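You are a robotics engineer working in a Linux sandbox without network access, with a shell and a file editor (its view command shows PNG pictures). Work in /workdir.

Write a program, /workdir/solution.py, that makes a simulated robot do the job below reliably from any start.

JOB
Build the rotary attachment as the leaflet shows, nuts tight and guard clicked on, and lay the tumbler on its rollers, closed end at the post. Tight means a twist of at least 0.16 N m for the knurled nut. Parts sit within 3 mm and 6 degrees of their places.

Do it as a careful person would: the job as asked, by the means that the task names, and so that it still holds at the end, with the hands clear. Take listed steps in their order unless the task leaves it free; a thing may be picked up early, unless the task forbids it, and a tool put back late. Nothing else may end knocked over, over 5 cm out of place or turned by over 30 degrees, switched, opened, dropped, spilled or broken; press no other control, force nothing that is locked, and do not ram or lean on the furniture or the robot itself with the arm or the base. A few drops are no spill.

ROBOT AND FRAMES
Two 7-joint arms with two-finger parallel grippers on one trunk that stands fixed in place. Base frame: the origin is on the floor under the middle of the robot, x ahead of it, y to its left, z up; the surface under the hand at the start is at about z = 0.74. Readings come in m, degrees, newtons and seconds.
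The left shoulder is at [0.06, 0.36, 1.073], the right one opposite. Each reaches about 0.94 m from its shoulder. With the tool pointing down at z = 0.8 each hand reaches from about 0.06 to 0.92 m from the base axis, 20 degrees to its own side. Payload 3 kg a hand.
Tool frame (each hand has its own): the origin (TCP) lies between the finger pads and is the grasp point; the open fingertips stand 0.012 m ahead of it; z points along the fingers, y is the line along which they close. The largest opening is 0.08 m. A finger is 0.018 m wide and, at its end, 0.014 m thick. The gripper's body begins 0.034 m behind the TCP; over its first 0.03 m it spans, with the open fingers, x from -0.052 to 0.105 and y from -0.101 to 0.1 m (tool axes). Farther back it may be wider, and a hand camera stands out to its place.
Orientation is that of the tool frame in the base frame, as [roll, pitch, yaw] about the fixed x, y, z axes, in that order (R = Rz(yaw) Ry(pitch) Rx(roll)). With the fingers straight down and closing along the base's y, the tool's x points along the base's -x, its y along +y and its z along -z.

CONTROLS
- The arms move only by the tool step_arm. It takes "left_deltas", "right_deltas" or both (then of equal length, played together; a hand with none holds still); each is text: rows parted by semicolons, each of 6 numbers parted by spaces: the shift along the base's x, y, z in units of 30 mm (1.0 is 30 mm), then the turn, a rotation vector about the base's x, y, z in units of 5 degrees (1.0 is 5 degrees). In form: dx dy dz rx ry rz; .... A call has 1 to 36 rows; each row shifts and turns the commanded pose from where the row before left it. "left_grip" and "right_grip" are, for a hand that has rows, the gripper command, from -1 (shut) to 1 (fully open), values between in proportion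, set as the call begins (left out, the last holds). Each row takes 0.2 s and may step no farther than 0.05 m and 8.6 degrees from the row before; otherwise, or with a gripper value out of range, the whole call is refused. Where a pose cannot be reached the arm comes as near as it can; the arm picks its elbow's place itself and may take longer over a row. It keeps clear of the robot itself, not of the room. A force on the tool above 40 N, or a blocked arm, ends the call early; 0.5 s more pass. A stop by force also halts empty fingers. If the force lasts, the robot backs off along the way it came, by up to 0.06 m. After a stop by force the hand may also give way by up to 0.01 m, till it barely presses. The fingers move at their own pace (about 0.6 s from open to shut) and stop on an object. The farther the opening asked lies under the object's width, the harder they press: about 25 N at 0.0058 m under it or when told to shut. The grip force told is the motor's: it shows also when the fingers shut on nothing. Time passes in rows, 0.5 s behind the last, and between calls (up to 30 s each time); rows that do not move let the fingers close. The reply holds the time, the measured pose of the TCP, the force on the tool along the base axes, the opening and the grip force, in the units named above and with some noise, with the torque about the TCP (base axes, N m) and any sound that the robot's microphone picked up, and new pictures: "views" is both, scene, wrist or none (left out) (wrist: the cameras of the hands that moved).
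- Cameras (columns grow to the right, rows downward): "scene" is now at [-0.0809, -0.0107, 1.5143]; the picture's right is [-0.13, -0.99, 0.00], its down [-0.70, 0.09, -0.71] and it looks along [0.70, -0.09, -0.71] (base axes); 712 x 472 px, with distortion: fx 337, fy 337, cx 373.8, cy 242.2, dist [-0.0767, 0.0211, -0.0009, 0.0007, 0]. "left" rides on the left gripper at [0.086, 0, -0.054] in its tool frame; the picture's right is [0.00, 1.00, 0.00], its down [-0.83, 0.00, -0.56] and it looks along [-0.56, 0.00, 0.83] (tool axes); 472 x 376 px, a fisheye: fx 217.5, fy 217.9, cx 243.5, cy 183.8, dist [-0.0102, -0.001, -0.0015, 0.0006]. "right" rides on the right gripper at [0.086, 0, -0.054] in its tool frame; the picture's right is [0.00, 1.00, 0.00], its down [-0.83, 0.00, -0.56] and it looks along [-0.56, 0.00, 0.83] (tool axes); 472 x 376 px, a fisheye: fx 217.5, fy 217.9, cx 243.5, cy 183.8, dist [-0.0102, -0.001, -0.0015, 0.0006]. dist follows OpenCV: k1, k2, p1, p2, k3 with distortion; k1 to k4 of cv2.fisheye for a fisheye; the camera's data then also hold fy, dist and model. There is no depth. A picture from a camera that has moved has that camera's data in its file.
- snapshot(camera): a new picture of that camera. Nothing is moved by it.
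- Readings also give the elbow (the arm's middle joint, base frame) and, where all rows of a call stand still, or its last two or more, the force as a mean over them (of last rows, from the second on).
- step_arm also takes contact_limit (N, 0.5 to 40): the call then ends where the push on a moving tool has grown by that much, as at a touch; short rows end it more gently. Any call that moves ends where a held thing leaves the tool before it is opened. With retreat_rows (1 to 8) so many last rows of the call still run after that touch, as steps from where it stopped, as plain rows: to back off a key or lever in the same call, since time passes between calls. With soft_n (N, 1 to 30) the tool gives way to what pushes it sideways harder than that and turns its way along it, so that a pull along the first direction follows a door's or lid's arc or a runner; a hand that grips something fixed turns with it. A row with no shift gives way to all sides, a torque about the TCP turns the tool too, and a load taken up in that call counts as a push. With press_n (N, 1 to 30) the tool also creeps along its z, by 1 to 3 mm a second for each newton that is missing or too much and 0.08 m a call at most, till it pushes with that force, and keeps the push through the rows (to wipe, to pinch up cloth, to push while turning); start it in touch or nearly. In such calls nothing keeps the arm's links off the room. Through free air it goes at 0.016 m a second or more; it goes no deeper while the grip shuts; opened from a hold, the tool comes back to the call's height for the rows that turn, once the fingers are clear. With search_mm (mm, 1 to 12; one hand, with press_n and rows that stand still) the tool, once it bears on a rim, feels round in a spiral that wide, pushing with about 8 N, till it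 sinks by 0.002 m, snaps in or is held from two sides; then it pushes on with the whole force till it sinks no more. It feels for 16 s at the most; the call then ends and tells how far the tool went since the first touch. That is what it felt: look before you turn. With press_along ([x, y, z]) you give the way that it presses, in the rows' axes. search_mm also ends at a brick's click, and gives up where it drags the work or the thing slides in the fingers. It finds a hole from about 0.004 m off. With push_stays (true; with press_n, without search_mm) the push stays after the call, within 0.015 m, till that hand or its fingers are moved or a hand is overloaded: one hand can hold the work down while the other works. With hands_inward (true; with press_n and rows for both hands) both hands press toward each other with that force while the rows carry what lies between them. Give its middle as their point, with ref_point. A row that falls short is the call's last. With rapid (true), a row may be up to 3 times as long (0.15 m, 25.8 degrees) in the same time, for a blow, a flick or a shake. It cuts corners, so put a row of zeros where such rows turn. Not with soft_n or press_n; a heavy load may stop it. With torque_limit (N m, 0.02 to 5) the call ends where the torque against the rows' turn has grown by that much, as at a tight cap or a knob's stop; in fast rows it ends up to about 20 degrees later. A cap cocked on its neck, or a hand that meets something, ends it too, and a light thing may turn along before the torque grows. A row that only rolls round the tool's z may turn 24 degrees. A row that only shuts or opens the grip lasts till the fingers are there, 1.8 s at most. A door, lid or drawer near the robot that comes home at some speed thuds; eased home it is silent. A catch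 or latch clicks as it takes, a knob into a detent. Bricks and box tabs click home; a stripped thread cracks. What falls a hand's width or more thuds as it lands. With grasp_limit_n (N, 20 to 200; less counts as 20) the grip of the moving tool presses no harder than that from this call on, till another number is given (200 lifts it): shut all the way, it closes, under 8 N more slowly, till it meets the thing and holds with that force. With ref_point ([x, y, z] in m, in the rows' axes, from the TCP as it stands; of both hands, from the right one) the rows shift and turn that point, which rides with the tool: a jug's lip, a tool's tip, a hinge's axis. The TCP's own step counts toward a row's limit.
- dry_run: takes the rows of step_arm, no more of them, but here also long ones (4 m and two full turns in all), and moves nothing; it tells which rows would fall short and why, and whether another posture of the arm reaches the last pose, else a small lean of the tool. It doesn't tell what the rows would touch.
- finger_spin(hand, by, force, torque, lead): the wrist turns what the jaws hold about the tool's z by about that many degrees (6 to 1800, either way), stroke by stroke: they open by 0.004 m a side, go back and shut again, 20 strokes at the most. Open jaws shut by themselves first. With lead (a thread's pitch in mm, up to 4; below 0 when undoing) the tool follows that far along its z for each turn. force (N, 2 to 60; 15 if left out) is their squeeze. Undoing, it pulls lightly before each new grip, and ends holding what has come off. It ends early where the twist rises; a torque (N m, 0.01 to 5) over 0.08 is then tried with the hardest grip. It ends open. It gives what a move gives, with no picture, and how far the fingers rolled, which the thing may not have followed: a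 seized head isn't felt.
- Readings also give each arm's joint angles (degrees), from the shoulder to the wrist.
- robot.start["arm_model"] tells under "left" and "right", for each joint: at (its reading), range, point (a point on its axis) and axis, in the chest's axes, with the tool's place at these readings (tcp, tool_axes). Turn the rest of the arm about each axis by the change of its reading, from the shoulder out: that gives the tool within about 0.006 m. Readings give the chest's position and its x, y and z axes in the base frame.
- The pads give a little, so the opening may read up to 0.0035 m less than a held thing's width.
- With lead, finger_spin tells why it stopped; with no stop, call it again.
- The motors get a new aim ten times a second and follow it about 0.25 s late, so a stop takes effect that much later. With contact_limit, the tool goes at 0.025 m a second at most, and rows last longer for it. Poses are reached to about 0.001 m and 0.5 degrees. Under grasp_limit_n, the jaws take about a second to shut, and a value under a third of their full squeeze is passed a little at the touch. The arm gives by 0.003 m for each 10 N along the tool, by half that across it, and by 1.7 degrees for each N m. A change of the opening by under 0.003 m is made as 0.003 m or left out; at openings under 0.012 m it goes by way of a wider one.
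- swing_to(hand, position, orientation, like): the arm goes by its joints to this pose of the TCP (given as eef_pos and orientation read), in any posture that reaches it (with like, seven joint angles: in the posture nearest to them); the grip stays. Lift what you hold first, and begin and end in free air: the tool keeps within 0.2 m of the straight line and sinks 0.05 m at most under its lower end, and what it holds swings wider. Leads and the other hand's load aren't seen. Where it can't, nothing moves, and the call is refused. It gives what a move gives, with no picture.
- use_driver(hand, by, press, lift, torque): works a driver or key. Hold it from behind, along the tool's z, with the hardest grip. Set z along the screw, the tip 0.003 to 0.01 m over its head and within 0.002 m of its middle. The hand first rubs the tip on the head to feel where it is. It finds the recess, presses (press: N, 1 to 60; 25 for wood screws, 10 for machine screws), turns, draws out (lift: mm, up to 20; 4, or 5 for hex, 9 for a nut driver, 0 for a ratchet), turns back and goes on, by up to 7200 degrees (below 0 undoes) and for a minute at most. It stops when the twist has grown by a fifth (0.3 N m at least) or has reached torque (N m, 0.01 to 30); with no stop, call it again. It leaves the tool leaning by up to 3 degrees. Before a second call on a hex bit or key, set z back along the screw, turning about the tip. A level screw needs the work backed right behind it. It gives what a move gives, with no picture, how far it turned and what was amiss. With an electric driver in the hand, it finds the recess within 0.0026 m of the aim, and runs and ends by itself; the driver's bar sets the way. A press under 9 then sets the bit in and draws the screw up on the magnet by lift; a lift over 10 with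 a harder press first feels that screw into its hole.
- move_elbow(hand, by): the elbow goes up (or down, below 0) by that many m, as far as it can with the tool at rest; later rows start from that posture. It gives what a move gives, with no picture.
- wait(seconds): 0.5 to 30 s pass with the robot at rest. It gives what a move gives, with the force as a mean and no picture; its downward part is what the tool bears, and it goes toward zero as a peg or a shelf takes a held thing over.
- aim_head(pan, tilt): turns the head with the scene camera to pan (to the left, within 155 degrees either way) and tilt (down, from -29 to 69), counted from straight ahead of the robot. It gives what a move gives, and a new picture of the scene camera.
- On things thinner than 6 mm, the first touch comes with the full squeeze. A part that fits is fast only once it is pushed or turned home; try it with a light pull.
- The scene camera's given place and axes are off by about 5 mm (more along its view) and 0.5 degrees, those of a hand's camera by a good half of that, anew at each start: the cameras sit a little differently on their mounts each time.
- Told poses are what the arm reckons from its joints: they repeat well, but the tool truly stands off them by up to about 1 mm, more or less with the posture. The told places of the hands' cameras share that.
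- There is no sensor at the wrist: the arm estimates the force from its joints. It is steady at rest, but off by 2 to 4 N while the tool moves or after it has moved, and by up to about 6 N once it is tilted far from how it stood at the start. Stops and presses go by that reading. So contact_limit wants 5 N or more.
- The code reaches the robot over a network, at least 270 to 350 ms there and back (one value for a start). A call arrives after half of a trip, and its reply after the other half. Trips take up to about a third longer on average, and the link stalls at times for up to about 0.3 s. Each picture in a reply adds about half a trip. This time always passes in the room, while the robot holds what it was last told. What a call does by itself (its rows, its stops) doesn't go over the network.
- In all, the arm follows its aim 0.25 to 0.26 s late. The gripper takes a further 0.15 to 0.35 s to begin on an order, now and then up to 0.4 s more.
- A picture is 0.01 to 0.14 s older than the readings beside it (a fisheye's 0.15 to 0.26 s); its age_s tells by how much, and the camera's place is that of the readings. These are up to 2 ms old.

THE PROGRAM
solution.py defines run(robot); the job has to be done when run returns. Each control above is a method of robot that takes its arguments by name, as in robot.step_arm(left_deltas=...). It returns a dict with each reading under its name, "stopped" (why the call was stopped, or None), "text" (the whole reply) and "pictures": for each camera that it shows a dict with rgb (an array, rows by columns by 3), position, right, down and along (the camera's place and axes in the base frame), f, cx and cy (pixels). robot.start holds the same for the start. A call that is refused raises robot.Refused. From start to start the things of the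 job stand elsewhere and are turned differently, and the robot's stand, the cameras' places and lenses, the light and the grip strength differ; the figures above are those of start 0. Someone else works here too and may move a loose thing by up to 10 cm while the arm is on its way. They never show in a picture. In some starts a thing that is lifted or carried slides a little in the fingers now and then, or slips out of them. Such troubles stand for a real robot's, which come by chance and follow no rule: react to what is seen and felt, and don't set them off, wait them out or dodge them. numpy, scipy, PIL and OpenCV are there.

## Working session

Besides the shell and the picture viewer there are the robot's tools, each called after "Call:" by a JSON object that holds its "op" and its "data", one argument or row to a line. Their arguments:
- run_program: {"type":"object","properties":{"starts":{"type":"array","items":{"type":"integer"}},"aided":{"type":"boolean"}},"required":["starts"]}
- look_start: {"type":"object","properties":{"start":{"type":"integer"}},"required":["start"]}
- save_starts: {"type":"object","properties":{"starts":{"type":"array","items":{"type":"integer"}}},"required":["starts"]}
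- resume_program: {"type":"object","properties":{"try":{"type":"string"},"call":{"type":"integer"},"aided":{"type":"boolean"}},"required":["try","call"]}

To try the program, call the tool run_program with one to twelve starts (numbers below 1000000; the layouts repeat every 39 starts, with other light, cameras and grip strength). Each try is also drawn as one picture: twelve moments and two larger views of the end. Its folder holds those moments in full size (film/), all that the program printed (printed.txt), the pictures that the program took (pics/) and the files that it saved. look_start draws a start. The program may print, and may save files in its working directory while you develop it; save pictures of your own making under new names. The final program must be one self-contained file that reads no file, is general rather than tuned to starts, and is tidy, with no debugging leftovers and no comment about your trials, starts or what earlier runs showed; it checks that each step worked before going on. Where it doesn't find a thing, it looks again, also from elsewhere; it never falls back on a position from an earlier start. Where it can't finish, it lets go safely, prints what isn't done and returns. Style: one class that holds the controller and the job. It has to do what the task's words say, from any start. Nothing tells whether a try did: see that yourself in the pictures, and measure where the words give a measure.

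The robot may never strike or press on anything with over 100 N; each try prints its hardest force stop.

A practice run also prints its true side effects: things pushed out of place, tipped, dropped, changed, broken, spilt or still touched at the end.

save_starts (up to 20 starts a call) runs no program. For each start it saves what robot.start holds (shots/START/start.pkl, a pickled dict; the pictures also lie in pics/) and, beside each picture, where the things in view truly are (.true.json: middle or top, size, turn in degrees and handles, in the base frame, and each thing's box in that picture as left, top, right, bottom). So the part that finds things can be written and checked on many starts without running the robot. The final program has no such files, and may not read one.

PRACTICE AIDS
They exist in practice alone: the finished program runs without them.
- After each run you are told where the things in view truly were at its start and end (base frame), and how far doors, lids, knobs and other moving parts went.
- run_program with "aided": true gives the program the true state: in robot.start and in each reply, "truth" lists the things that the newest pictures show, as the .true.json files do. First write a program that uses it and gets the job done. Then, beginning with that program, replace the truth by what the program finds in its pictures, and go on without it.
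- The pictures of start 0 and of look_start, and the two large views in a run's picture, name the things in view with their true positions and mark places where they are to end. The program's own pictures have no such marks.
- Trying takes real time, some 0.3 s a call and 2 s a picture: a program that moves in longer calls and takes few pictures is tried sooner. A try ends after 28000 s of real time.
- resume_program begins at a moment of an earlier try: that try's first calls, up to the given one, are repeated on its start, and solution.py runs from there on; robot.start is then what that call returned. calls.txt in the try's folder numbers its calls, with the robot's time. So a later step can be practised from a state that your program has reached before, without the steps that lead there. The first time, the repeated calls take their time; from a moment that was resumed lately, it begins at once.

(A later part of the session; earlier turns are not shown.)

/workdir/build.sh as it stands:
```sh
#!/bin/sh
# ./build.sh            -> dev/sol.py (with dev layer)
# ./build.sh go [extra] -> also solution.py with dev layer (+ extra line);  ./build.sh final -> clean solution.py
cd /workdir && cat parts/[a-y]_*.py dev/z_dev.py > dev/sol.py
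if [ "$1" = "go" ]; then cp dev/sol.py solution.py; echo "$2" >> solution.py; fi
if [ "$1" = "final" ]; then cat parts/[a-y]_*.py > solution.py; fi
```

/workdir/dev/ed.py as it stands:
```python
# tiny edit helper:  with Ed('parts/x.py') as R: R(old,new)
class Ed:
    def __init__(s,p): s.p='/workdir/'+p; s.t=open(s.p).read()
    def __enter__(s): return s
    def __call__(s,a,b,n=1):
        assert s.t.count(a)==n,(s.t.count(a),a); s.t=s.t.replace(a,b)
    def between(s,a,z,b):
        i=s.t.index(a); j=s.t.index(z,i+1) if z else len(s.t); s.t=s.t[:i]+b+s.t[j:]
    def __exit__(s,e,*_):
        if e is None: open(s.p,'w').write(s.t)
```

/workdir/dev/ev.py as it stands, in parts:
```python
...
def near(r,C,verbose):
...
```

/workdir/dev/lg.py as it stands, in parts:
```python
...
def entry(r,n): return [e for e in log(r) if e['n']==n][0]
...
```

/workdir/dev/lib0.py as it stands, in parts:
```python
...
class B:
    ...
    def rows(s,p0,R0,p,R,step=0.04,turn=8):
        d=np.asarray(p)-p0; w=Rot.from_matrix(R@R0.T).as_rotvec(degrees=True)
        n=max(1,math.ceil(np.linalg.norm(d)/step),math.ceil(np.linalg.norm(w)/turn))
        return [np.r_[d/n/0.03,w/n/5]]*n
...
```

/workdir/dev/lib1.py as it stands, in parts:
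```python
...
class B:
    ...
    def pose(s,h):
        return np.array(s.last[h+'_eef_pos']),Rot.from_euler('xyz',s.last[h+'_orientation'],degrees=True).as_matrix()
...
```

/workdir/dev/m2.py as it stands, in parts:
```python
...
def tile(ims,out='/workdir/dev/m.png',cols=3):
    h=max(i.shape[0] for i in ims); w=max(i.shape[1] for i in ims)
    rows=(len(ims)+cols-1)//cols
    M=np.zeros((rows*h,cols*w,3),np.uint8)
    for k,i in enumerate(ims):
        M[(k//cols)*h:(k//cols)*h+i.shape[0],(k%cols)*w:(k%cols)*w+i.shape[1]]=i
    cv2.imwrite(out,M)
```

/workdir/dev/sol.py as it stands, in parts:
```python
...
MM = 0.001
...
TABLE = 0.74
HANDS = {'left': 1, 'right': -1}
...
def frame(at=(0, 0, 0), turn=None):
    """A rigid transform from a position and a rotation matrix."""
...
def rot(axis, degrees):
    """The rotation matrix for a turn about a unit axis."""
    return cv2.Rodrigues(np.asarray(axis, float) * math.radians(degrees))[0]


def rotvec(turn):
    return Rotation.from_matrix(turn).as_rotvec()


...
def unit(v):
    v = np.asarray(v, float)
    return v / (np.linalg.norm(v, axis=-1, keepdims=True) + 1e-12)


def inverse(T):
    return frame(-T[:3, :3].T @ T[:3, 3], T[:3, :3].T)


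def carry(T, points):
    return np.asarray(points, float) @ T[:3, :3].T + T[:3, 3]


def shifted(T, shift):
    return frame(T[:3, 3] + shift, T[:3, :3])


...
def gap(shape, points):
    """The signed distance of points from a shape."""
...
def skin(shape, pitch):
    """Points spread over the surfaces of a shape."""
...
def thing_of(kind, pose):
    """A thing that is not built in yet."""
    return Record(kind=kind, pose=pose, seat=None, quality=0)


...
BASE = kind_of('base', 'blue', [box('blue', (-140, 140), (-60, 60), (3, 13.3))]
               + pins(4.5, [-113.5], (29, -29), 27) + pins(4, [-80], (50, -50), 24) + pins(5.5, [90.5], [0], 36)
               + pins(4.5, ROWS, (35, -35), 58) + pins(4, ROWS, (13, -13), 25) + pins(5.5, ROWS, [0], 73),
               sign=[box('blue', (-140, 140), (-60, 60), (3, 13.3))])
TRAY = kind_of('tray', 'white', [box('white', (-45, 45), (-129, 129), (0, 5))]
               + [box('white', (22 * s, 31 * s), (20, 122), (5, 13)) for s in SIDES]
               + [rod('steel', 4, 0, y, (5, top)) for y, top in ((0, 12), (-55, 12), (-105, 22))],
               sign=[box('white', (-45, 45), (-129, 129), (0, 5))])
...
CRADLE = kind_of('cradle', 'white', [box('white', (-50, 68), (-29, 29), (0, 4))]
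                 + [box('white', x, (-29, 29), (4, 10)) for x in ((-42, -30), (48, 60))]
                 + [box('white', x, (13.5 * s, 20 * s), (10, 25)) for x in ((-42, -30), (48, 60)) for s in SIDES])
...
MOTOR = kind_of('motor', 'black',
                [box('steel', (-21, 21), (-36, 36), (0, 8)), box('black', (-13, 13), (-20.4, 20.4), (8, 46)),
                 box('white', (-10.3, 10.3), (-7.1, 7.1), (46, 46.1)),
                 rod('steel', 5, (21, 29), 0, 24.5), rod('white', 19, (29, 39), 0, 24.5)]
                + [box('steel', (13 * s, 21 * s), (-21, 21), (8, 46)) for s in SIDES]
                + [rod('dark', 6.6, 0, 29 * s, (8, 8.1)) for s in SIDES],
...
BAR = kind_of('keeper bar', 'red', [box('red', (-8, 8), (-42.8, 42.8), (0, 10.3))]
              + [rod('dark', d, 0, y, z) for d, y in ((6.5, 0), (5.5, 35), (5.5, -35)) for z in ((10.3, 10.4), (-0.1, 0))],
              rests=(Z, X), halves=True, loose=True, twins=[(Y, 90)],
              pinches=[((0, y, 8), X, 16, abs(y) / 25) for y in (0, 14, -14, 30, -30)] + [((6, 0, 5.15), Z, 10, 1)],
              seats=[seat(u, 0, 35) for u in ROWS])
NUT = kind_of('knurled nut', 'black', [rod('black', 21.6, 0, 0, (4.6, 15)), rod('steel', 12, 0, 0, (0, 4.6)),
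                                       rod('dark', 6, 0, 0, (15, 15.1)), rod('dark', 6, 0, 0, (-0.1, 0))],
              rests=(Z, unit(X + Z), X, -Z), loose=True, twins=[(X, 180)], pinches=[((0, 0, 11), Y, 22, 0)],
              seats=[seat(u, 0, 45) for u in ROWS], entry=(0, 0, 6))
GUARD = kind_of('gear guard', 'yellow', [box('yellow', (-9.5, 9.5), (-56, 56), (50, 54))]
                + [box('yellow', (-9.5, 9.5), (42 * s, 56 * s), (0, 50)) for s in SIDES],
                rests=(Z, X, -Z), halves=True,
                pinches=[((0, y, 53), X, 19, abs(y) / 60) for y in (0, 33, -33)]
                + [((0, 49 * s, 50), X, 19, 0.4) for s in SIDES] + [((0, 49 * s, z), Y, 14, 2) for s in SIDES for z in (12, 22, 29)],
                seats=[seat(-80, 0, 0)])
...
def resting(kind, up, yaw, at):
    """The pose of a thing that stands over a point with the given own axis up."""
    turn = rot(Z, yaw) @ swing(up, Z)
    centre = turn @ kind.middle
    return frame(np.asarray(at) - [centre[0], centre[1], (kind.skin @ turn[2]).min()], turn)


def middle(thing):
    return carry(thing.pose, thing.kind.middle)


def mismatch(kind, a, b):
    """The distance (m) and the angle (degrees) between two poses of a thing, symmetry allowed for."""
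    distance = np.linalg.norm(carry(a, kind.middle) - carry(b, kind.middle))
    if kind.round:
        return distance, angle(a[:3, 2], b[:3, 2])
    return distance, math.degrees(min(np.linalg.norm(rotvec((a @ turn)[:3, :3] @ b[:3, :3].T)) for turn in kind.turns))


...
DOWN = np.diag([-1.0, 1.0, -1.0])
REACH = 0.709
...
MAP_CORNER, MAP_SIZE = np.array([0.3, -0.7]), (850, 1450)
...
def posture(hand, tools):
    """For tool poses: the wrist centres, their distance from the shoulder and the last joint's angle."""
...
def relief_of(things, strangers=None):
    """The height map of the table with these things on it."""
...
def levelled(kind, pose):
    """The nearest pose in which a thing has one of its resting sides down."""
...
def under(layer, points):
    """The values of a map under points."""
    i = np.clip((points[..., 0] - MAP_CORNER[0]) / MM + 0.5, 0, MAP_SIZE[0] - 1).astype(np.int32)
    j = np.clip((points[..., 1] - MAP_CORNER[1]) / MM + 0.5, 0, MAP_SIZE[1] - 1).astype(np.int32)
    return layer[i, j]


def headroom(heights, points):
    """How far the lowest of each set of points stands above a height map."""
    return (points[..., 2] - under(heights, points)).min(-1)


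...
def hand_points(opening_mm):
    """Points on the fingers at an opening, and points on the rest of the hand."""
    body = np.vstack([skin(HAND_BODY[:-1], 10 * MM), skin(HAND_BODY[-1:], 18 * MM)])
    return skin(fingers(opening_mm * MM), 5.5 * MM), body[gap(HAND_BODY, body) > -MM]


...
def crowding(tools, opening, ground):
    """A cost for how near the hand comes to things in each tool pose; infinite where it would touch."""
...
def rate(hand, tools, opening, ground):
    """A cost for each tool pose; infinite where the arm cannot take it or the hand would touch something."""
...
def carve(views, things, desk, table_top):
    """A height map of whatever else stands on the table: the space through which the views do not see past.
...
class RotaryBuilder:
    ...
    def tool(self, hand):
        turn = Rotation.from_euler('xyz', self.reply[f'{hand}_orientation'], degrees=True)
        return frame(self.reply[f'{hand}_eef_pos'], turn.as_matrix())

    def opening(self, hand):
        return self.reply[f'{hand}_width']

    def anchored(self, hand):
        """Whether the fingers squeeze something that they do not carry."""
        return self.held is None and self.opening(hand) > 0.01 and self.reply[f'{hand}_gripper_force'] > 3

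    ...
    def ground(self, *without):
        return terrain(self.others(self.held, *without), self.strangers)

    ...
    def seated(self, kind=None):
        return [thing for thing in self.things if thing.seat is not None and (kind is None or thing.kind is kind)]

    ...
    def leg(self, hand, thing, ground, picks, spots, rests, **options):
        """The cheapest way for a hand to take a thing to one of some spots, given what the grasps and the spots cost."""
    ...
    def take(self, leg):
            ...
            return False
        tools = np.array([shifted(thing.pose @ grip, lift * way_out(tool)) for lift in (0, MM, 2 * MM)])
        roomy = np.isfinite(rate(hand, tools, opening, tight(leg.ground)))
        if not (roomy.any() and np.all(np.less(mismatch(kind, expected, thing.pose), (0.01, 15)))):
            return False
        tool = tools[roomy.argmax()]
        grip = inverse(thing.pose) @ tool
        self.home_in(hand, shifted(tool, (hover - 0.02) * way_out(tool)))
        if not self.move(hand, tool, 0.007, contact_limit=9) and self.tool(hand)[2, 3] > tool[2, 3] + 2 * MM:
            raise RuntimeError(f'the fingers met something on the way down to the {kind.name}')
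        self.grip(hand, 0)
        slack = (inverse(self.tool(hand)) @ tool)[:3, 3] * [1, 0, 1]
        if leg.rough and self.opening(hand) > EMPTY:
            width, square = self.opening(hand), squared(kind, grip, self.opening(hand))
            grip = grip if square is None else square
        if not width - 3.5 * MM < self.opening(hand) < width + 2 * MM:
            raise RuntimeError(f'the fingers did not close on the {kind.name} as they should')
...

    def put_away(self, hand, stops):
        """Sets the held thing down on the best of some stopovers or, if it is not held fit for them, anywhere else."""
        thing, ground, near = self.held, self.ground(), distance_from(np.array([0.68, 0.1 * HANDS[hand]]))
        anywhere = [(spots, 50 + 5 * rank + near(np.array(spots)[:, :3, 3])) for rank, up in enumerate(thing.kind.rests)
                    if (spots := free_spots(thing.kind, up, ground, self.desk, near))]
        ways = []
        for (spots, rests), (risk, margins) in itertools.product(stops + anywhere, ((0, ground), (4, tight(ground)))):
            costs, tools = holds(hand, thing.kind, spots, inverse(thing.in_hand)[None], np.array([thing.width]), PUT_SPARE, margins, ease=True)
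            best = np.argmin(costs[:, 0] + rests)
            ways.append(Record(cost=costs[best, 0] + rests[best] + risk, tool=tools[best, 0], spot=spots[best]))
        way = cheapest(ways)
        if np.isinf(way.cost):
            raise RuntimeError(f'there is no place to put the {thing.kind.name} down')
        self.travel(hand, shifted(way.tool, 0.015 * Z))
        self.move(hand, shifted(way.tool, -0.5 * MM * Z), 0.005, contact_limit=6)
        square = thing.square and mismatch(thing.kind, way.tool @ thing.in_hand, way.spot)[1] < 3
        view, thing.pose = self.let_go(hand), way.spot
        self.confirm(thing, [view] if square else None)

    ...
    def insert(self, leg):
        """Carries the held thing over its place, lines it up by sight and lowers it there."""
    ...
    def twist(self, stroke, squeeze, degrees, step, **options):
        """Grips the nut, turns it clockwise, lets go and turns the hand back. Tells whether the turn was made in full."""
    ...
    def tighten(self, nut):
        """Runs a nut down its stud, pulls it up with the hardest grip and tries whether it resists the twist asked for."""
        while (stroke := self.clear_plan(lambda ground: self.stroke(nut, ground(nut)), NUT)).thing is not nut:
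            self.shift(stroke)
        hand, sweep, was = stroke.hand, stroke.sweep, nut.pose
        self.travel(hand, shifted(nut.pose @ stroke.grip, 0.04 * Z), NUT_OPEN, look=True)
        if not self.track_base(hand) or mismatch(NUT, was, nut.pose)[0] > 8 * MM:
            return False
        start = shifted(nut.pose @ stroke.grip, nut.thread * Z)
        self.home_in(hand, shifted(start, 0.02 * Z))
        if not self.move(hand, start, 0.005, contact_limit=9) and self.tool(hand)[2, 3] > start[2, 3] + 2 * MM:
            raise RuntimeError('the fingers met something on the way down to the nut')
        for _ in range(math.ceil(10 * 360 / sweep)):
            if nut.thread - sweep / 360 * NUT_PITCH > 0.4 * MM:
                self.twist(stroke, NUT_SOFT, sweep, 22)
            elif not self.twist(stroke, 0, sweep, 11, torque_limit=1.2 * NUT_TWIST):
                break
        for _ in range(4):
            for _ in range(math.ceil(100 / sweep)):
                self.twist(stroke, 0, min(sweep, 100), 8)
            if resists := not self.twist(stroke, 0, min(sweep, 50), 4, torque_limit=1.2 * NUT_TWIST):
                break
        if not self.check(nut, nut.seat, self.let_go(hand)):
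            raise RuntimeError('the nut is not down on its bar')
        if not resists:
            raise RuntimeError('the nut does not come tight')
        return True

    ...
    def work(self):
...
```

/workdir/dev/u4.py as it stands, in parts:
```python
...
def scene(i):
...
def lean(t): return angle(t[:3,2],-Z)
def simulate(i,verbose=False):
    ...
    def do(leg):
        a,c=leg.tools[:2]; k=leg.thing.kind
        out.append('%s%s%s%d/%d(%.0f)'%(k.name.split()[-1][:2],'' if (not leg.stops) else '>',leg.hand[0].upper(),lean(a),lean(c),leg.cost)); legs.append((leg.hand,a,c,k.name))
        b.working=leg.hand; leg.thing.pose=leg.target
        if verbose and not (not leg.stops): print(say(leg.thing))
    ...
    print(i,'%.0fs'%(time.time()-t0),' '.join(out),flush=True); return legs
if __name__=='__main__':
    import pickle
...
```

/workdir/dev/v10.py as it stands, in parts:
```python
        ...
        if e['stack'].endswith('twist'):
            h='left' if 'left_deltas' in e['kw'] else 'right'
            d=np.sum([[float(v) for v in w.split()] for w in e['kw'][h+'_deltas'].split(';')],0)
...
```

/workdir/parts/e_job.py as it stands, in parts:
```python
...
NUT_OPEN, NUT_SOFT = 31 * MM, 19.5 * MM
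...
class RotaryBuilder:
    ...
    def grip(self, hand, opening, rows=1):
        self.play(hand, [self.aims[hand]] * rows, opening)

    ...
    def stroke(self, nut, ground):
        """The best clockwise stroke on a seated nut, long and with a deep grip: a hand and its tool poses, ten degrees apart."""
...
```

```bash
cd /workdir && cat > /tmp/e1.py <<'EOF'
import sys; sys.path.insert(0,'/workdir/dev')
from ed import Ed
with Ed('parts/e_job.py') as R:
    R("""cameras=cameras)
        self.strangers = carve(views, self.things, self.desk, self.table_top)
""","""cameras=cameras)
        self.fill_in(views)
""")
    R("""                thing.pose = was
        known = len(self.things)
""","""                thing.pose = was
        self.fill_in(views)

    def fill_in(self, views):
        \"\"\"Seeks the missing parts in any pose, maps what remains as obstacles and has a near look at the finds.\"\"\"
        known = len(self.things)
""")
EOF
python3 /tmp/e1.py && ./build.sh && cat > dev/mock.py <<'EOF'
# kinematic mock with vision stubs:  mock.py DROPS layout...   (DROPS = number of drops injected per run)
from u4 import *
import sol,traceback
sol.carve=lambda *a: np.full(MAP_SIZE,TABLE,np.float32)
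class Refused(Exception): pass
class Bot:
    Refused=Refused
    def __init__(s,i,drops,seed):
        b=scene(i); s.T=b.things; s.base=b.base; s.desk=b.desk; s.rng=np.random.default_rng(seed); s.n=0; s.clock=0; s.out=[]
        s.tool={'left':frame((.6,.2556,1.0),DOWN),'right':frame((.58,-.25,1.04),DOWN)}; s.w={h:.08 for h in HANDS}; s.held={h:None for h in HANDS}; s.start=s.reply()
        s.drops=sorted(s.rng.choice(14,drops,replace=False)) if drops else []; s.grabs=0; s.when=None; s.hit=set()
    def reply(s,**k):
        r=dict(clock=s.clock,text='',stopped=None,pictures={},heard=None)
        for h in HANDS: r.update({h+'_eef_pos':s.tool[h][:3,3].copy(),h+'_orientation':Rotation.from_matrix(s.tool[h][:3,:3]).as_euler('xyz',degrees=True),h+'_width':s.w[h],h+'_gripper_force':20. if s.held[h] else 0.})
        return {**r,**k}
    def say(s,t): s.out.append(t)
    def land(s,t,pose):
        O=[u for u in s.T if u is not t]; H=relief_of(O); P=carry(pose,t.kind.skin)
        t.pose=shifted(pose,(np.min([under(H,P+2*MM*d) for d in (X,-X,Y,-Y)],0)-P[:,2]).max()*Z)
    def drop(s,t,near):
        H=relief_of([u for u in s.T if u is not t])
        for k in range(500):
            up=t.kind.rests[s.rng.integers(len(t.kind.rests))]
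            if t.kind is NUT and up is NUT.rests[1]: continue
            p=resting(t.kind,up,s.rng.uniform(0,360),np.r_[near[:2]+s.rng.normal(0,.02+k*.0003,2),0]); P=carry(p,t.kind.skin); h=under(H,P)
            low=P[:,2]<.001
            if under(s.desk,P).all() and (h-P[:,2]).max()<h[low].min()+.001 and h.max()<TABLE+.06: t.pose=shifted(p,h[low].max()*Z); break
        s.say('DROP(%s up%s %s)'%(t.kind.name.split()[-1],np.round(up,1).tolist(),np.round(middle(t)*1000).astype(int).tolist()))
    def step_arm(s,**o):
        s.n+=1; h='left' if 'left_deltas' in o else 'right'; rows=np.array([[float(v) for v in r.split()] for r in o[h+'_deltas'].split(';')]); k=3 if o.get('rapid') else 1; extra={}
        assert set(o)<={h+'_deltas',h+'_grip','views','rapid','contact_limit','torque_limit'},o
        if len(rows)>36 or np.linalg.norm(rows[:,:3],axis=1).max()*.03>.05*k: raise Refused('shift')
        for r in rows:
            a=np.linalg.norm(r[3:])*5
            if a>8.6*k and not (a<24 and abs(unit(r[3:])@s.tool[h][:3,2])>.999): raise Refused('turn %.1f'%a)
        if h+'_grip' in o:
            w=(o[h+'_grip']+1)*.04; t=s.held[h]
            if t and w>s.w[h]+.001:
                s.held[h]=None
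                if t.seat is None:
                    seat=[q for q in t.kind.seats if np.all(np.less(mismatch(t.kind,t.pose,s.base.pose@shifted(q,t.kind.entry*(t.kind is NUT))),(.003,5)))]
                    if seat: t.seat=seat[0]; t.turned=0
                    else: s.land(t,levelled(t.kind,t.pose) if not(t.kind is MOTOR and abs(t.pose[2,1])>.8) else t.pose)
                s.w[h]=w
            elif t is None:
                for u in s.T if w<s.w[h] else ():
                    if u.kind.seats and np.linalg.norm(middle(u)-s.tool[h][:3,3])<.15:
                        P=carry(inverse(s.tool[h])@u.pose,skin(u.kind.shape,1.5*MM)); P=P[(abs(P[:,0])<.009)&(P[:,2]>-.006)&(P[:,2]<.012)&(abs(P[:,1])<s.w[h]/2)]
                        if len(P) and np.ptp(P[:,1])>w:
                            w=np.ptp(P[:,1]); s.held[h]=u; u.rel=shifted(inverse(s.tool[h])@u.pose,-(P[:,1].max()+P[:,1].min())/2*Y)
                            if u.seat is None:
                                s.grabs+=1
                                if s.grabs-1 in s.drops: s.when=s.n+1
                s.w[h]=w
        t=s.held[h]
        for r in rows:
            T=s.tool[h]; s.tool[h]=T=frame(T[:3,3]+r[:3]*.03,cv2.Rodrigues(np.radians(r[3:]*5))[0]@T[:3,:3]); s.clock+=.2
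            _,st,roll=posture(h,T)
            if (st>.716 or abs(roll+45)>162) and ('reach',s.n) not in s.hit: s.hit.add(('reach',s.n)); s.say('REACH(%d %s %.3f %.0f)'%(s.n,s.where(),st,roll))
            if t and t.seat is None: t.pose=T@t.rel
            elif t:
                t.turned-=r[5]*5; t.pose=shifted(s.base.pose@t.seat,max(0,.006-t.turned/360*MM)*Z)
                if t.turned>2180 and 'torque_limit' in o: extra['stopped']='torque'; break
            P=carry(T,np.vstack(hand_points(round(s.w[h]/MM)))); Q=carry(t.pose,t.kind.skin) if t and t.seat is None and not s.where().endswith(('lower','put_away','insert')) else np.zeros((0,3))
            if P[:,2].min()<TABLE-.002 and ('table',s.n) not in s.hit: s.hit.add(('table',s.n)); s.say('HIT(%d table %s)'%(s.n,s.where()))
            for u in s.T:
                if u is not t and (id(u),s.n) not in s.hit and not(u.kind is GUARD and 'click' in s.where()):
                    for tag,W in (('hand',P),('load',Q)):
                        W=W[np.linalg.norm(W-middle(u),axis=1)<u.kind.radius]
                        if len(W) and (g:=gap(u.kind.shape,carry(inverse(u.pose),W)).min())<-.001 and not(tag=='load' and u.kind in(BASE,TRAY,CRADLE) and g>-.004): s.hit.add((id(u),s.n)); s.say('HIT(%d %s %s %.0f %s)'%(s.n,tag,u.kind.name.split()[-1],g/MM,s.where()))
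            if 'click' in s.where() and o.get('contact_limit') and P[:,2].min()<TABLE+.068: extra.update(heard='snap',stopped='touch'); break
        if t and s.when and s.n>=s.when:
            s.when=None; s.held[h]=None; s.w[h]=0; s.drop(t,T[:3,3] if s.rng.random()<.5 else middle(t)*.5+.5*s.base.pose[:3,3])
        s.clock+=.9
        return s.reply(**extra)
    def where(s): return '>'.join([f.name for f in traceback.extract_stack() if f.name in vars(RotaryBuilder) and f.name not in('play','move','grip','home_in')][-2:])
class Mock(RotaryBuilder):
    def view(s,hand): return Record(tool=s.tool(hand))
    def note(s,t):
        if isinstance(t,Exception) or not str(t).endswith(': done'): s.robot.say('*%s*'%t)
        if isinstance(t,ValueError): traceback.print_exc()
    def true(s,thing,within=.015):
        C=[u for u in s.robot.T if u.kind is thing.kind and mismatch(u.kind,u.pose,thing.pose)[0]<within]
        return min(C,key=lambda u:mismatch(u.kind,u.pose,thing.pose)[0]) if C else None
    def find_base(s,views): s.base=thing_of(BASE,s.robot.base.pose); s.things=[s.base]; return True
    def map_table(s,views): s.things+=[thing_of(u.kind,u.pose) for u in s.robot.T if u.kind is not BASE]; s.desk=s.table_top=s.robot.desk; s.fill_in(views)
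    def recognise(s,thing,views):
        if u:=s.true(thing): thing.pose,thing.quality=u.pose,.8
        return bool(u)
    def seek(s,kind,views,wanted,area=None,thorough=False): return [thing_of(kind,u.pose) for u in s.robot.T if u.kind is kind and not any(t.kind is kind and mismatch(kind,t.pose,u.pose)[0]<.008 for t in s.things)][:wanted]
    def sight_base(s,views,search=True):
        for t in s.seated(): t.pose=s.base.pose@t.seat
        return True
    def sight_held(s,view):
        t=s.held; u=s.robot.held[s.working]; t.pose=u.pose; t.in_hand=t.taken=inverse(view.tool)@u.pose
    def sits(s,thing,seat,views,within):
        thing.pose=s.base.pose@seat; return bool((u:=s.true(thing,within)) and u.seat is not None)
    def take(s,leg):
        s.robot.say('%s%s%s%d/%d(%.0f)'%(leg.thing.kind.name.split()[-1][:2],'~' if leg.rough else '>' if leg.stops else '',leg.hand[0].upper(),*map(lean,leg.tools[:2]),leg.cost)); return super().take(leg)
def trial(i,drops,seed=0):
    t0=time.process_time(); r=Bot(i,drops,seed+1000*i); b=Mock(r)
    try: b.work()
    except Exception: r.say(traceback.format_exc())
    print('L%d d%d s%d cpu%.0f calls%d t%.0f'%(i,drops,seed,time.process_time()-t0,r.n,r.clock),' '.join(r.out).replace('*The attachment is built and the tumbler lies on its rollers.*','OK'),flush=True); return b
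if __name__=='__main__':
    for a in sys.argv[2:]: trial(int(a)%39,int(sys.argv[1]),int(a)//39)
EOF
cd dev; export OMP_NUM_THREADS=1; (python3 mock.py 0 0 7 > o1.txt 2>&1 &) ; python3 mock.py 2 0 > o2.txt 2>&1; sleep 30; cat o1.txt o2.txt
```

```text
L0 d0 s0 cpu6 calls55 t149 blL7/7(2) blL7/7(1) bl>L0/0(5) blR0/0(2) blR0/0(2) blR0/0(2) blR0/0(2) blR0/0(2) blR0/0(2) blR0/0(2) blR0/0(2) blR0/0(2) blR0/0(2) blR0/0(2) blR0/0(2) blR0/0(2) blR0/0(2) blR0/0(2) blR0/0(2) *Not done: bearing block not in place, bearing block not in place, motor not in place, roller not in place, roller not in place, keeper bar not in place, keeper bar not in place, knurled nut not in place, knurled nut not in place, gear guard not in place, stop post not in place, tumbler not in place*
L7 d0 s0 cpu21 calls52 t121 blL7/7(2) blL7/7(1) tu>L15/15(12) blL30/30(6) blL30/30(6) blL30/30(6) blL30/30(6) blL30/30(6) blL30/30(6) blL30/30(6) blL30/30(6) blL30/30(6) blL30/30(6) blL30/30(6) blL30/30(6) blL30/30(6) blL30/30(6) blL30/30(6) blL30/30(6) *Not done: bearing block not in place, bearing block not in place, motor not in place, roller not in place, roller not in place, keeper bar not in place, keeper bar not in place, knurled nut not in place, knurled nut not in place, gear guard not in place, stop post not in place, tumbler not in place*
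L0 d2 s0 cpu6 calls55 t149 blL7/7(2) blL7/7(1) bl>L0/0(5) blR0/0(2) blR0/0(2) blR0/0(2) blR0/0(2) blR0/0(2) blR0/0(2) blR0/0(2) blR0/0(2) blR0/0(2) blR0/0(2) blR0/0(2) blR0/0(2) blR0/0(2) blR0/0(2) blR0/0(2) blR0/0(2) *Not done: bearing block not in place, bearing block not in place, motor not in place, roller not in place, roller not in place, keeper bar not in place, keeper bar not in place, knurled nut not in place, knurled nut not in place, gear guard not in place, stop post not in place, tumbler not in place*
```

```bash
cd /workdir && cat > /tmp/e1.py <<'EOF'
import sys; sys.path.insert(0,'/workdir/dev')
from ed import Ed
with Ed('parts/e_job.py') as R:
    R("        self.setbacks = 0\n","        self.setbacks = self.unrest = 0\n")
    R("noise = self.setbacks * self.chance","noise = self.unrest * self.chance")
    R("4 + self.setbacks * self.chance","4 + self.unrest * self.chance")
    R("After setbacks, chance makes","When a step drags on, chance makes")
with Ed('parts/f_job.py') as R:
    R("""        for _ in range(patience + 10):
            try:
""","""        for attempt in range(patience + 10):
            self.unrest = self.setbacks + max(0, attempt - 4) / 2
            try:
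""")
with Ed('dev/mock.py') as R:
    R("class Mock(","def near(kind,pose,to): return min(pose@(kind.turns if not kind.round else np.array([frame(turn=rot(Z,a)) for a in range(360)])),key=lambda p:np.abs(p-to).sum())\nclass Mock(")
    R("thing.pose,thing.quality=u.pose,.8","thing.pose,thing.quality=near(u.kind,u.pose,thing.pose),.8")
    R("t.pose=u.pose; t.in_hand=t.taken=inverse(view.tool)@u.pose","t.pose=near(u.kind,u.pose,t.pose); t.in_hand=t.taken=inverse(view.tool)@t.pose")
EOF
python3 /tmp/e1.py && ./build.sh; cd dev; export OMP_NUM_THREADS=1; (python3 mock.py 0 0 7 > o1.txt 2>&1 &) ; python3 mock.py 2 0 > o2.txt 2>&1; sleep 45; cat o1.txt o2.txt
```

```text
L0 d0 s0 cpu65 calls353 t816 blL7/7(2) blL7/7(1) bl>L0/0(5) blR0/0(2) tu>R7/7(10) bl>L7/7(6) blR7/7(1) moL0/0(0) roR0/4(2) roR0/4(2) baR7/7(2) baR0/0(1) nuR7/7(1) nu>L22/48(12) nuR0/0(1) guR0/0(1) HIT(261 hand bar -3 insert>lower) HIT(262 hand bar -3 mount>let_go) poR0/0(1) tuL52/37(6) *a move was refused: turn 8.6* tuL52/37(7) *a move was refused: turn 8.6* tuL52/37(7) *a move was refused: turn 8.6* tuL52/37(6) *a move was refused: turn 8.6* tuL45/45(7) *a move was refused: turn 8.6* tuL52/37(6) *a move was refused: turn 8.6* tuL52/37(7) *a move was refused: turn 8.6* tuL60/30(7) *a move was refused: turn 8.8* *Not done: tumbler not in place*
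L0 d2 s0 cpu56 calls371 t935 blL7/7(2) blL7/7(1) bl>L0/0(5) blR0/0(2) tu>R7/7(10) bl>L7/7(6) blR7/7(1) moL0/0(0) roR0/4(2) DROP(roller up[1.0, 0.0, 0.0] [719, -95, 769]) *the roller slipped out of the fingers* roR0/4(3) roR0/4(2) baR7/7(2) DROP(bar up[0.0, 0.0, 1.0] [666, -55, 745]) *the keeper bar slipped out of the fingers* baL0/0(1) ba~R15/15(28) baR0/0(3) nuR7/7(1) nu>L22/48(12) nuR0/0(1) guR7/7(2) poR0/0(1) tuL52/37(6) *a move was refused: turn 8.6* tuL52/37(6) *a move was refused: turn 8.6* tuL52/37(6) *a move was refused: turn 8.6* tuL60/30(6) OK
```

```bash
cd /workdir && cat > /tmp/e1.py <<'EOF'
import sys; sys.path.insert(0,'/workdir/dev')
from ed import Ed
with Ed('parts/d_plan.py') as R:
    R.between("    turn = math.hypot(yaws[1]","def way_out",'''
    def at(t):
        tilt = cv2.Rodrigues(tilts[0] + t * (tilts[1] - tilts[0]))[0]
        return frame(a[:3, 3] + t * (b[:3, 3] - a[:3, 3]), tilt @ rot(Z, yaws[0] + t * (yaws[1] - yaws[0])) @ DOWN)

    turn = max(100 * math.degrees(np.linalg.norm(rotvec(at(t + 0.01)[:3, :3] @ at(t)[:3, :3].T))) for t in (0, 0.3, 0.5, 0.7, 1))
    count = math.ceil(1.5 * max(np.linalg.norm(b[:3, 3] - a[:3, 3]) / pace, turn / 8.2, 0.1))
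    return [at(t * t * (3 - 2 * t)) for t in np.arange(1, count + 1) / count]


''')
EOF
python3 /tmp/e1.py && ./build.sh; cd dev; export OMP_NUM_THREADS=1; cat o1.txt; cat > /tmp/t.py <<'EOF'
import sys; sys.path.insert(0,'/workdir/dev')
from mock import *
old=Mock.lower
def lower(s,hand,height):
    if s.held.kind is GUARD:
        print('tool in base',np.round((inverse(s.base.pose)@s.aims[hand])*[1,1,1,1000],2),height, s.held.width, s.opening(hand)); print(np.round(inverse(s.held.in_hand)*[1,1,1,1000],2))
        for t in s.robot.T:
            if t.kind is BAR: print(np.round((inverse(s.base.pose)@t.pose)[:3,3]*1000,1))
        raise SystemExit
    return old(s,hand,height)
Mock.lower=lower; Mock.work=Mock.build
trial(0,0)
EOF
python3 /tmp/t.py
```

```text
L0 d0 s0 cpu65 calls353 t816 blL7/7(2) blL7/7(1) bl>L0/0(5) blR0/0(2) tu>R7/7(10) bl>L7/7(6) blR7/7(1) moL0/0(0) roR0/4(2) roR0/4(2) baR7/7(2) baR0/0(1) nuR7/7(1) nu>L22/48(12) nuR0/0(1) guR0/0(1) HIT(261 hand bar -3 insert>lower) HIT(262 hand bar -3 mount>let_go) poR0/0(1) tuL52/37(6) *a move was refused: turn 8.6* tuL52/37(7) *a move was refused: turn 8.6* tuL52/37(7) *a move was refused: turn 8.6* tuL52/37(6) *a move was refused: turn 8.6* tuL45/45(7) *a move was refused: turn 8.6* tuL52/37(6) *a move was refused: turn 8.6* tuL52/37(7) *a move was refused: turn 8.6* tuL60/30(7) *a move was refused: turn 8.8* *Not done: tumbler not in place*
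L7 d0 s0 cpu36 calls345 t794 blL7/7(2) blL7/7(1) tu>L15/15(12) blL30/30(6) blL45/45(8) moL0/0(0) roL23/23(5) ro>R7/9(8) roL0/4(2) baL0/0(2) baL22/22(3) nuL0/0(1) po>L0/0(15) nu>L5/22(11) nuL22/22(2) *the fingers did not close on the nut as they should* HIT(278 hand bar -4 recover>let_go) HIT(282 hand bar -3 persist>tighten) *the fingers did not close on the nut as they should* HIT(284 hand bar -4 recover>let_go) HIT(288 hand bar -3 persist>tighten) *the fingers did not close on the nut as they should* HIT(290 hand bar -4 recover>let_go) HIT(294 hand bar -3 persist>tighten) *the fingers did not close on the nut as they should* *knurled nut: in place, but not fast* HIT(296 hand bar -4 recover>let_go) guL0/0(2) poL15/15(1) tuL52/37(6) *a move was refused: turn 8.7* tuL52/37(7) *Not done: knurled nut not fast*
tool in base [[   0.   -1.   -0.  -80.]
 [  -1.   -0.   -0.  -49.]
 [   0.    0.   -1.   80.]
 [   0.    0.    0. 1000.]] 0.8064980144335785 0.019 0.019000074077630137
[[  -0.    1.    0.   -0.]
 [   1.    0.    0.   49.]
 [   0.    0.   -1.   53.]
 [   0.    0.    0. 1000.]]
[118.5  -0.   48.5]
[-54.5  -0.   48.5]
```

```bash
cd /workdir/dev; export OMP_NUM_THREADS=1; cat > /tmp/t.py <<'EOF'
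import sys; sys.path.insert(0,'/workdir/dev')
from mock import *
import sol
old=Mock.lower
def lower(s,hand,height):
    if s.held.kind is GUARD:
        T=s.aims[hand].copy(); T[2,3]=height+.0005; g=s.ground()
        print(rate(hand,T[None],.025,g))
        tips=carry(T,hand_points(25)[0]); print(headroom(g.close,tips),headroom(g.bare,tips), tips[:,2].min())
        for t in s.things:
            if t.kind is BAR: print(np.round((inverse(s.base.pose)@t.pose)[:3,3]*1000,1), t.relief[2].max(), t.relief[2].shape,(t.relief[2]>0).sum())
        print([(u.kind.name,np.round((inverse(s.base.pose)@u.pose)[:3,3]*1000,1)) for u in s.robot.T if u.kind is GUARD])
        raise SystemExit
    return old(s,hand,height)
Mock.lower=lower; Mock.work=Mock.build
trial(0,0)
EOF
python3 /tmp/t.py
```

```text
[0.92]
0.01269782647037887 0.04169784207860794 0.7949978532365974
[118.5  -0.   49. ] 0.7994 (88, 24) 1369
[-54.5   0.   49. ] 0.7993 (89, 24) 1211
[('gear guard', array([-80.,  -0.,  27.]))]
```

```bash
cd /workdir && cat > /tmp/e1.py <<'EOF'
import sys; sys.path.insert(0,'/workdir/dev')
from ed import Ed
with Ed('parts/a_geom.py') as R:
    R("((o * o).sum(1)[:, None] - ahead ** 2 < reach ** 2)","(((solids.at - origin) ** 2).sum(1)[:, None] - ahead ** 2 < reach ** 2)")
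EOF
python3 /tmp/e1.py && ./build.sh; cd dev; export OMP_NUM_THREADS=1; (python3 mock.py 0 0 7 3 > o1.txt 2>&1 &) ; python3 mock.py 0 37 6 22 > o2.txt 2>&1; sleep 30; cat o1.txt o2.txt
```

```text
L0 d0 s0 cpu27 calls293 t716 blL7/7(2) blL7/7(1) bl>L0/0(5) blR0/0(2) tu>R7/7(10) bl>L7/7(6) blR7/7(1) moL0/0(0) roR0/4(2) roR0/4(2) baR7/7(2) baR0/0(1) nuR7/7(1) nu>L22/48(12) nuR0/0(1) guR7/7(2) poR0/0(1) tuL52/37(6) OK
L7 d0 s0 cpu28 calls336 t774 blL7/7(2) blL7/7(1) tu>L15/15(12) blL30/30(6) blL45/45(8) moL0/0(0) roL23/23(5) ro>R7/9(8) roL0/4(2) baL0/0(2) baL22/22(3) nuL0/0(1) po>L0/0(15) nu>L5/22(11) nuL22/22(2) *the fingers did not close on the nut as they should* HIT(278 hand bar -4 recover>let_go) HIT(282 hand bar -3 persist>tighten) *the fingers did not close on the nut as they should* HIT(284 hand bar -4 recover>let_go) HIT(288 hand bar -3 persist>tighten) *the fingers did not close on the nut as they should* HIT(290 hand bar -4 recover>let_go) HIT(294 hand bar -3 persist>tighten) *the fingers did not close on the nut as they should* *knurled nut: in place, but not fast* HIT(296 hand bar -4 recover>let_go) guL0/0(2) poL15/15(1) tuL52/37(6) *Not done: knurled nut not fast*
L3 d0 s0 cpu25 calls295 t724 blL15/15(2) blL7/7(1) tu>R7/7(15) bl>L0/0(7) blR15/15(3) blL30/30(4) mo>L37/37(12) moL0/0(0) roR15/24(10) roR7/9(2) baL7/7(2) baR30/30(6) nuL7/7(2) nuR7/7(2) guR22/22(3) poR7/7(1) tuL52/37(7) OK
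L37 d0 s0 cpu91 calls437 t987 blL22/22(4) blL30/30(5) bl>L0/0(19) tu>R0/0(19) bl>L0/0(11) blR30/30(7) blR15/15(3) moL15/15(3) tu>L7/7(53) ro>R0/4(19) roL12/30(14) ro>R7/7(11) roL9/9(6) baL15/15(3) baR30/30(5) nuL15/15(2) HIT(248 hand bar -3 tighten>twist) HIT(249 hand bar -2 tighten>twist) *the fingers did not close on the nut as they should* HIT(255 hand bar -1 persist>tighten) *the fingers did not close on the nut as they should* HIT(261 hand bar -1 persist>tighten) *the fingers did not close on the nut as they should* HIT(267 hand bar -1 persist>tighten) *the fingers did not close on the nut as they should* *knurled nut: in place, but not fast* nuR22/22(3) *the fingers did not close on the nut as they should* HIT(377 hand bar -4 recover>let_go) HIT(381 hand bar -3 persist>tighten) *the fingers did not close on the nut as they should* HIT(383 hand bar -4 recover>let_go) HIT(387 hand bar -3 persist>tighten) *the fingers did not close on the nut as they should* HIT(389 hand bar -4 recover>let_go) HIT(393 hand bar -3 persist>tighten) *the fingers did not close on the nut as they should* *knurled nut: in place, but not fast* HIT(395 hand bar -4 recover>let_go) guL7/7(4) HIT(405 hand bar -2 insert>lower) HIT(406 hand bar -2 mount>let_go) HIT(411 hand nut -1 persist>click) poR22/22(2) tuL60/31(9) *Not done: knurled nut not fast, knurled nut not fast*
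L6 d0 s0 cpu32 calls317 t744 blL0/0(1) blL7/7(1) blL15/15(6) tu>L15/15(7) blL15/15(1) moL60/60(16) roL23/23(5) ro>R0/0(7) roL4/0(4) baL0/0(2) baL15/15(2) nuL15/15(1) po>L0/0(15) nu>L3/26(11) nuL15/15(1) guL0/0(2) poL7/7(1) tuL52/37(6) OK
L22 d0 s0 cpu22 calls274 t659 blL15/15(2) blL7/7(1) tu>R7/7(8) blR0/0(1) blL22/22(2) moL0/0(0) roR0/4(1) roR0/4(2) baR7/7(3) baR0/0(1) nuR7/7(2) nu>L22/48(12) nuR0/0(1) guR7/7(2) poR0/0(1) tuR67/24(8) OK
```

```bash
cd /workdir && cat > /tmp/e1.py <<'EOF'
import sys; sys.path.insert(0,'/workdir/dev')
from ed import Ed
with Ed('parts/e_job.py') as R:
    R("able = np.tile(np.isfinite(rate(hand, tools[:36], NUT_OPEN, ground)), 2)","able = np.tile(np.isfinite(rate(hand, tools[:36], NUT_OPEN, ground) + crowding(tools[:36], NUT_SOFT, ground)), 2)")
with Ed('dev/mock.py') as R:
    R("for u in s.T if w<s.w[h] else ():","for u in sorted(s.T,key=lambda u:np.linalg.norm(middle(u)-s.tool[h][:3,3])) if w<s.w[h] else ():")
    R("                        if len(P) and np.ptp(P[:,1])>w:\n","                        if len(P) and s.held[h] and abs(P[:,1]).max()>w/2+.001: s.say('PINCH(%s)'%u.kind.name)\n                        elif len(P) and np.ptp(P[:,1])>w:\n")
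    R("    def take(s,leg):","    def stroke(s,nut,g): s.last=super().stroke(nut,g); return s.last\n    def twist(s,st,*a,**k):\n        if st is not getattr(s,'told',None): s.told=st; s.robot.say('[%s%d %d z%.0f]'%(st.hand[0].upper(),lean(st.tools[0]),st.sweep,st.grip[2,3]*1000))\n        return super().twist(st,*a,**k)\n    def take(s,leg):")
EOF
python3 /tmp/e1.py && ./build.sh; cd dev; export OMP_NUM_THREADS=1; (python3 mock.py 0 7 34 14 > o1.txt 2>&1 &) ; python3 mock.py 0 37 28 > o2.txt 2>&1; sleep 20; cat o1.txt o2.txt
```

```text
L7 d0 s0 cpu39 calls329 t768 blL7/7(2) blL7/7(1) tu>L15/15(12) blL30/30(6) blL45/45(8) moL0/0(0) roL23/23(5) ro>R7/9(8) roL0/4(2) baL0/0(2) baL22/22(3) nuL0/0(1) [L7 270 z14] po>L0/0(15) nu>L5/22(11) nuL22/22(2) [R22 110 z14] PINCH(keeper bar) PINCH(keeper bar) PINCH(keeper bar) guL0/0(2) poL15/15(1) tuL52/37(6) OK
L34 d0 s0 cpu37 calls345 t786 blL15/15(3) blL7/7(1) tu>R15/15(14) blL30/30(6) blL22/22(2) moL22/22(3) roL22/24(18) roR0/30(13) baL7/7(2) baL22/22(3) nuL7/7(1) [L7 190 z14] nuL22/22(4) [R29 90 z14] PINCH(keeper bar) PINCH(keeper bar) PINCH(keeper bar) HIT(288 hand bar -1 twist>twist) PINCH(keeper bar) HIT(289 hand bar -1 twist>twist) HIT(290 hand bar -1 twist>twist) HIT(291 hand bar -1 twist>twist) HIT(292 hand bar -1 twist>twist) PINCH(keeper bar) HIT(293 hand bar -1 twist>twist) HIT(294 hand bar -1 twist>twist) HIT(296 hand bar -1 twist>twist) PINCH(keeper bar) HIT(297 hand bar -1 twist>twist) HIT(298 hand bar -1 twist>twist) HIT(300 hand bar -1 twist>twist) PINCH(keeper bar) HIT(301 hand bar -1 twist>twist) HIT(303 hand bar -1 twist>twist) HIT(304 hand bar -1 twist>twist) HIT(305 hand bar -1 tighten>let_go) guL7/7(4) poL15/15(1) tuL60/30(6) OK
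L14 d0 s0 cpu21 calls298 t704 blL0/0(1) blL7/7(1) blL30/30(7) blL7/7(1) moL7/7(2) roL15/15(4) roL23/22(6) baL0/0(3) baL30/30(6) nuL15/15(2) [L7 270 z14] nuL7/7(2) [L14 110 z14] guL0/0(2) poL7/7(0) tuL52/37(6) OK
L37 d0 s0 cpu94 calls423 t971 blL22/22(4) blL30/30(5) bl>L0/0(19) tu>R0/0(19) bl>L0/0(11) blR30/30(7) blR15/15(3) moL15/15(3) tu>L7/7(53) ro>R0/4(19) roL12/30(14) ro>R7/7(11) roL9/9(6) baL15/15(3) baR30/30(5) nuL15/15(2) [L22 110 z14] PINCH(keeper bar) PINCH(keeper bar) PINCH(keeper bar) nuR22/22(3) [R22 90 z14] PINCH(keeper bar) PINCH(keeper bar) PINCH(keeper bar) PINCH(keeper bar) PINCH(keeper bar) PINCH(keeper bar) guL7/7(4) HIT(397 hand nut -1 persist>click) poR22/22(2) tuL60/31(9) OK
L28 d0 s0 cpu26 calls314 t752 blL7/7(2) blL7/7(1) bl>L0/0(7) blR15/15(4) tu>L22/22(9) blL22/22(2) moL0/0(1) roR15/33(12) roR7/9(4) baL7/7(2) baL30/30(4) nuL15/15(2) [L7 210 z14] nuR15/15(2) [R14 130 z14] guL0/0(2) poR15/15(1) tuL52/37(6) OK
```

```bash
cd /workdir && cat > /tmp/e1.py <<'EOF'
import sys; sys.path.insert(0,'/workdir/dev')
from ed import Ed
with Ed('parts/f_job.py') as R:
    R("""                thing.seat, thing.fast, thing.thread = place, kind is not NUT and kind is not GUARD, kind.entry[2]
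""","""                thing.seat, thing.pose = place, self.base.pose @ place
                thing.fast, thing.thread = kind is not NUT and kind is not GUARD, kind.entry[2]
""")
EOF
python3 /tmp/e1.py && ./build.sh; cd dev; export OMP_NUM_THREADS=1; (python3 mock.py 0 7 34 14 > o1.txt 2>&1 &) ; python3 mock.py 0 37 28 > o2.txt 2>&1; sleep 20; cat o1.txt o2.txt
```

```text
L7 d0 s0 cpu43 calls329 t769 blL7/7(2) blL7/7(1) tu>L15/15(12) blL30/30(6) blL45/45(8) moL0/0(0) roL23/23(5) ro>R7/9(8) roL0/4(2) baL0/0(2) baL22/22(3) nuL0/0(1) [L0 270 z14] po>L0/0(15) nu>L5/22(11) nuL22/22(2) [R22 110 z17] guL0/0(2) poL15/15(1) tuL52/37(6) OK
L34 d0 s0 cpu52 calls345 t786 blL15/15(3) blL7/7(1) tu>R15/15(14) blL30/30(6) blL22/22(2) moL22/22(3) roL22/24(18) roR0/30(13) baL7/7(2) baL22/22(3) nuL7/7(1) [L0 270 z14] nuL22/22(4) [R22 80 z17] guL7/7(4) poL15/15(1) tuL60/30(6) OK
L14 d0 s0 cpu22 calls305 t719 blL0/0(1) blL7/7(1) blL30/30(7) blL7/7(1) moL7/7(2) roL15/15(4) roL23/22(6) baL0/0(3) baL30/30(6) nuL15/15(2) [L0 270 z14] nuL7/7(2) [L14 100 z17] guL0/0(2) poL7/7(0) tuL52/37(6) OK
L37 d0 s0 cpu118 calls423 t971 blL22/22(4) blL30/30(5) bl>L0/0(19) tu>R0/0(19) bl>L0/0(11) blR30/30(7) blR15/15(3) moL15/15(3) tu>L7/7(53) ro>R0/4(19) roL12/30(14) ro>R7/7(11) roL9/9(6) baL15/15(3) baR30/30(5) nuL15/15(2) [L22 110 z17] nuR22/22(3) [R22 90 z17] guL7/7(4) HIT(397 hand nut -1 persist>click) poR22/22(2) tuL60/31(9) OK
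L28 d0 s0 cpu27 calls306 t743 blL7/7(2) blL7/7(1) bl>L0/0(7) blR15/15(4) tu>L22/22(9) blL22/22(2) moL0/0(1) roR15/33(12) roR7/9(4) baL7/7(2) baL30/30(4) nuL15/15(2) [L0 270 z14] nuR15/15(2) [R14 130 z17] guL0/0(2) poR15/15(1) tuL52/37(6) OK
```

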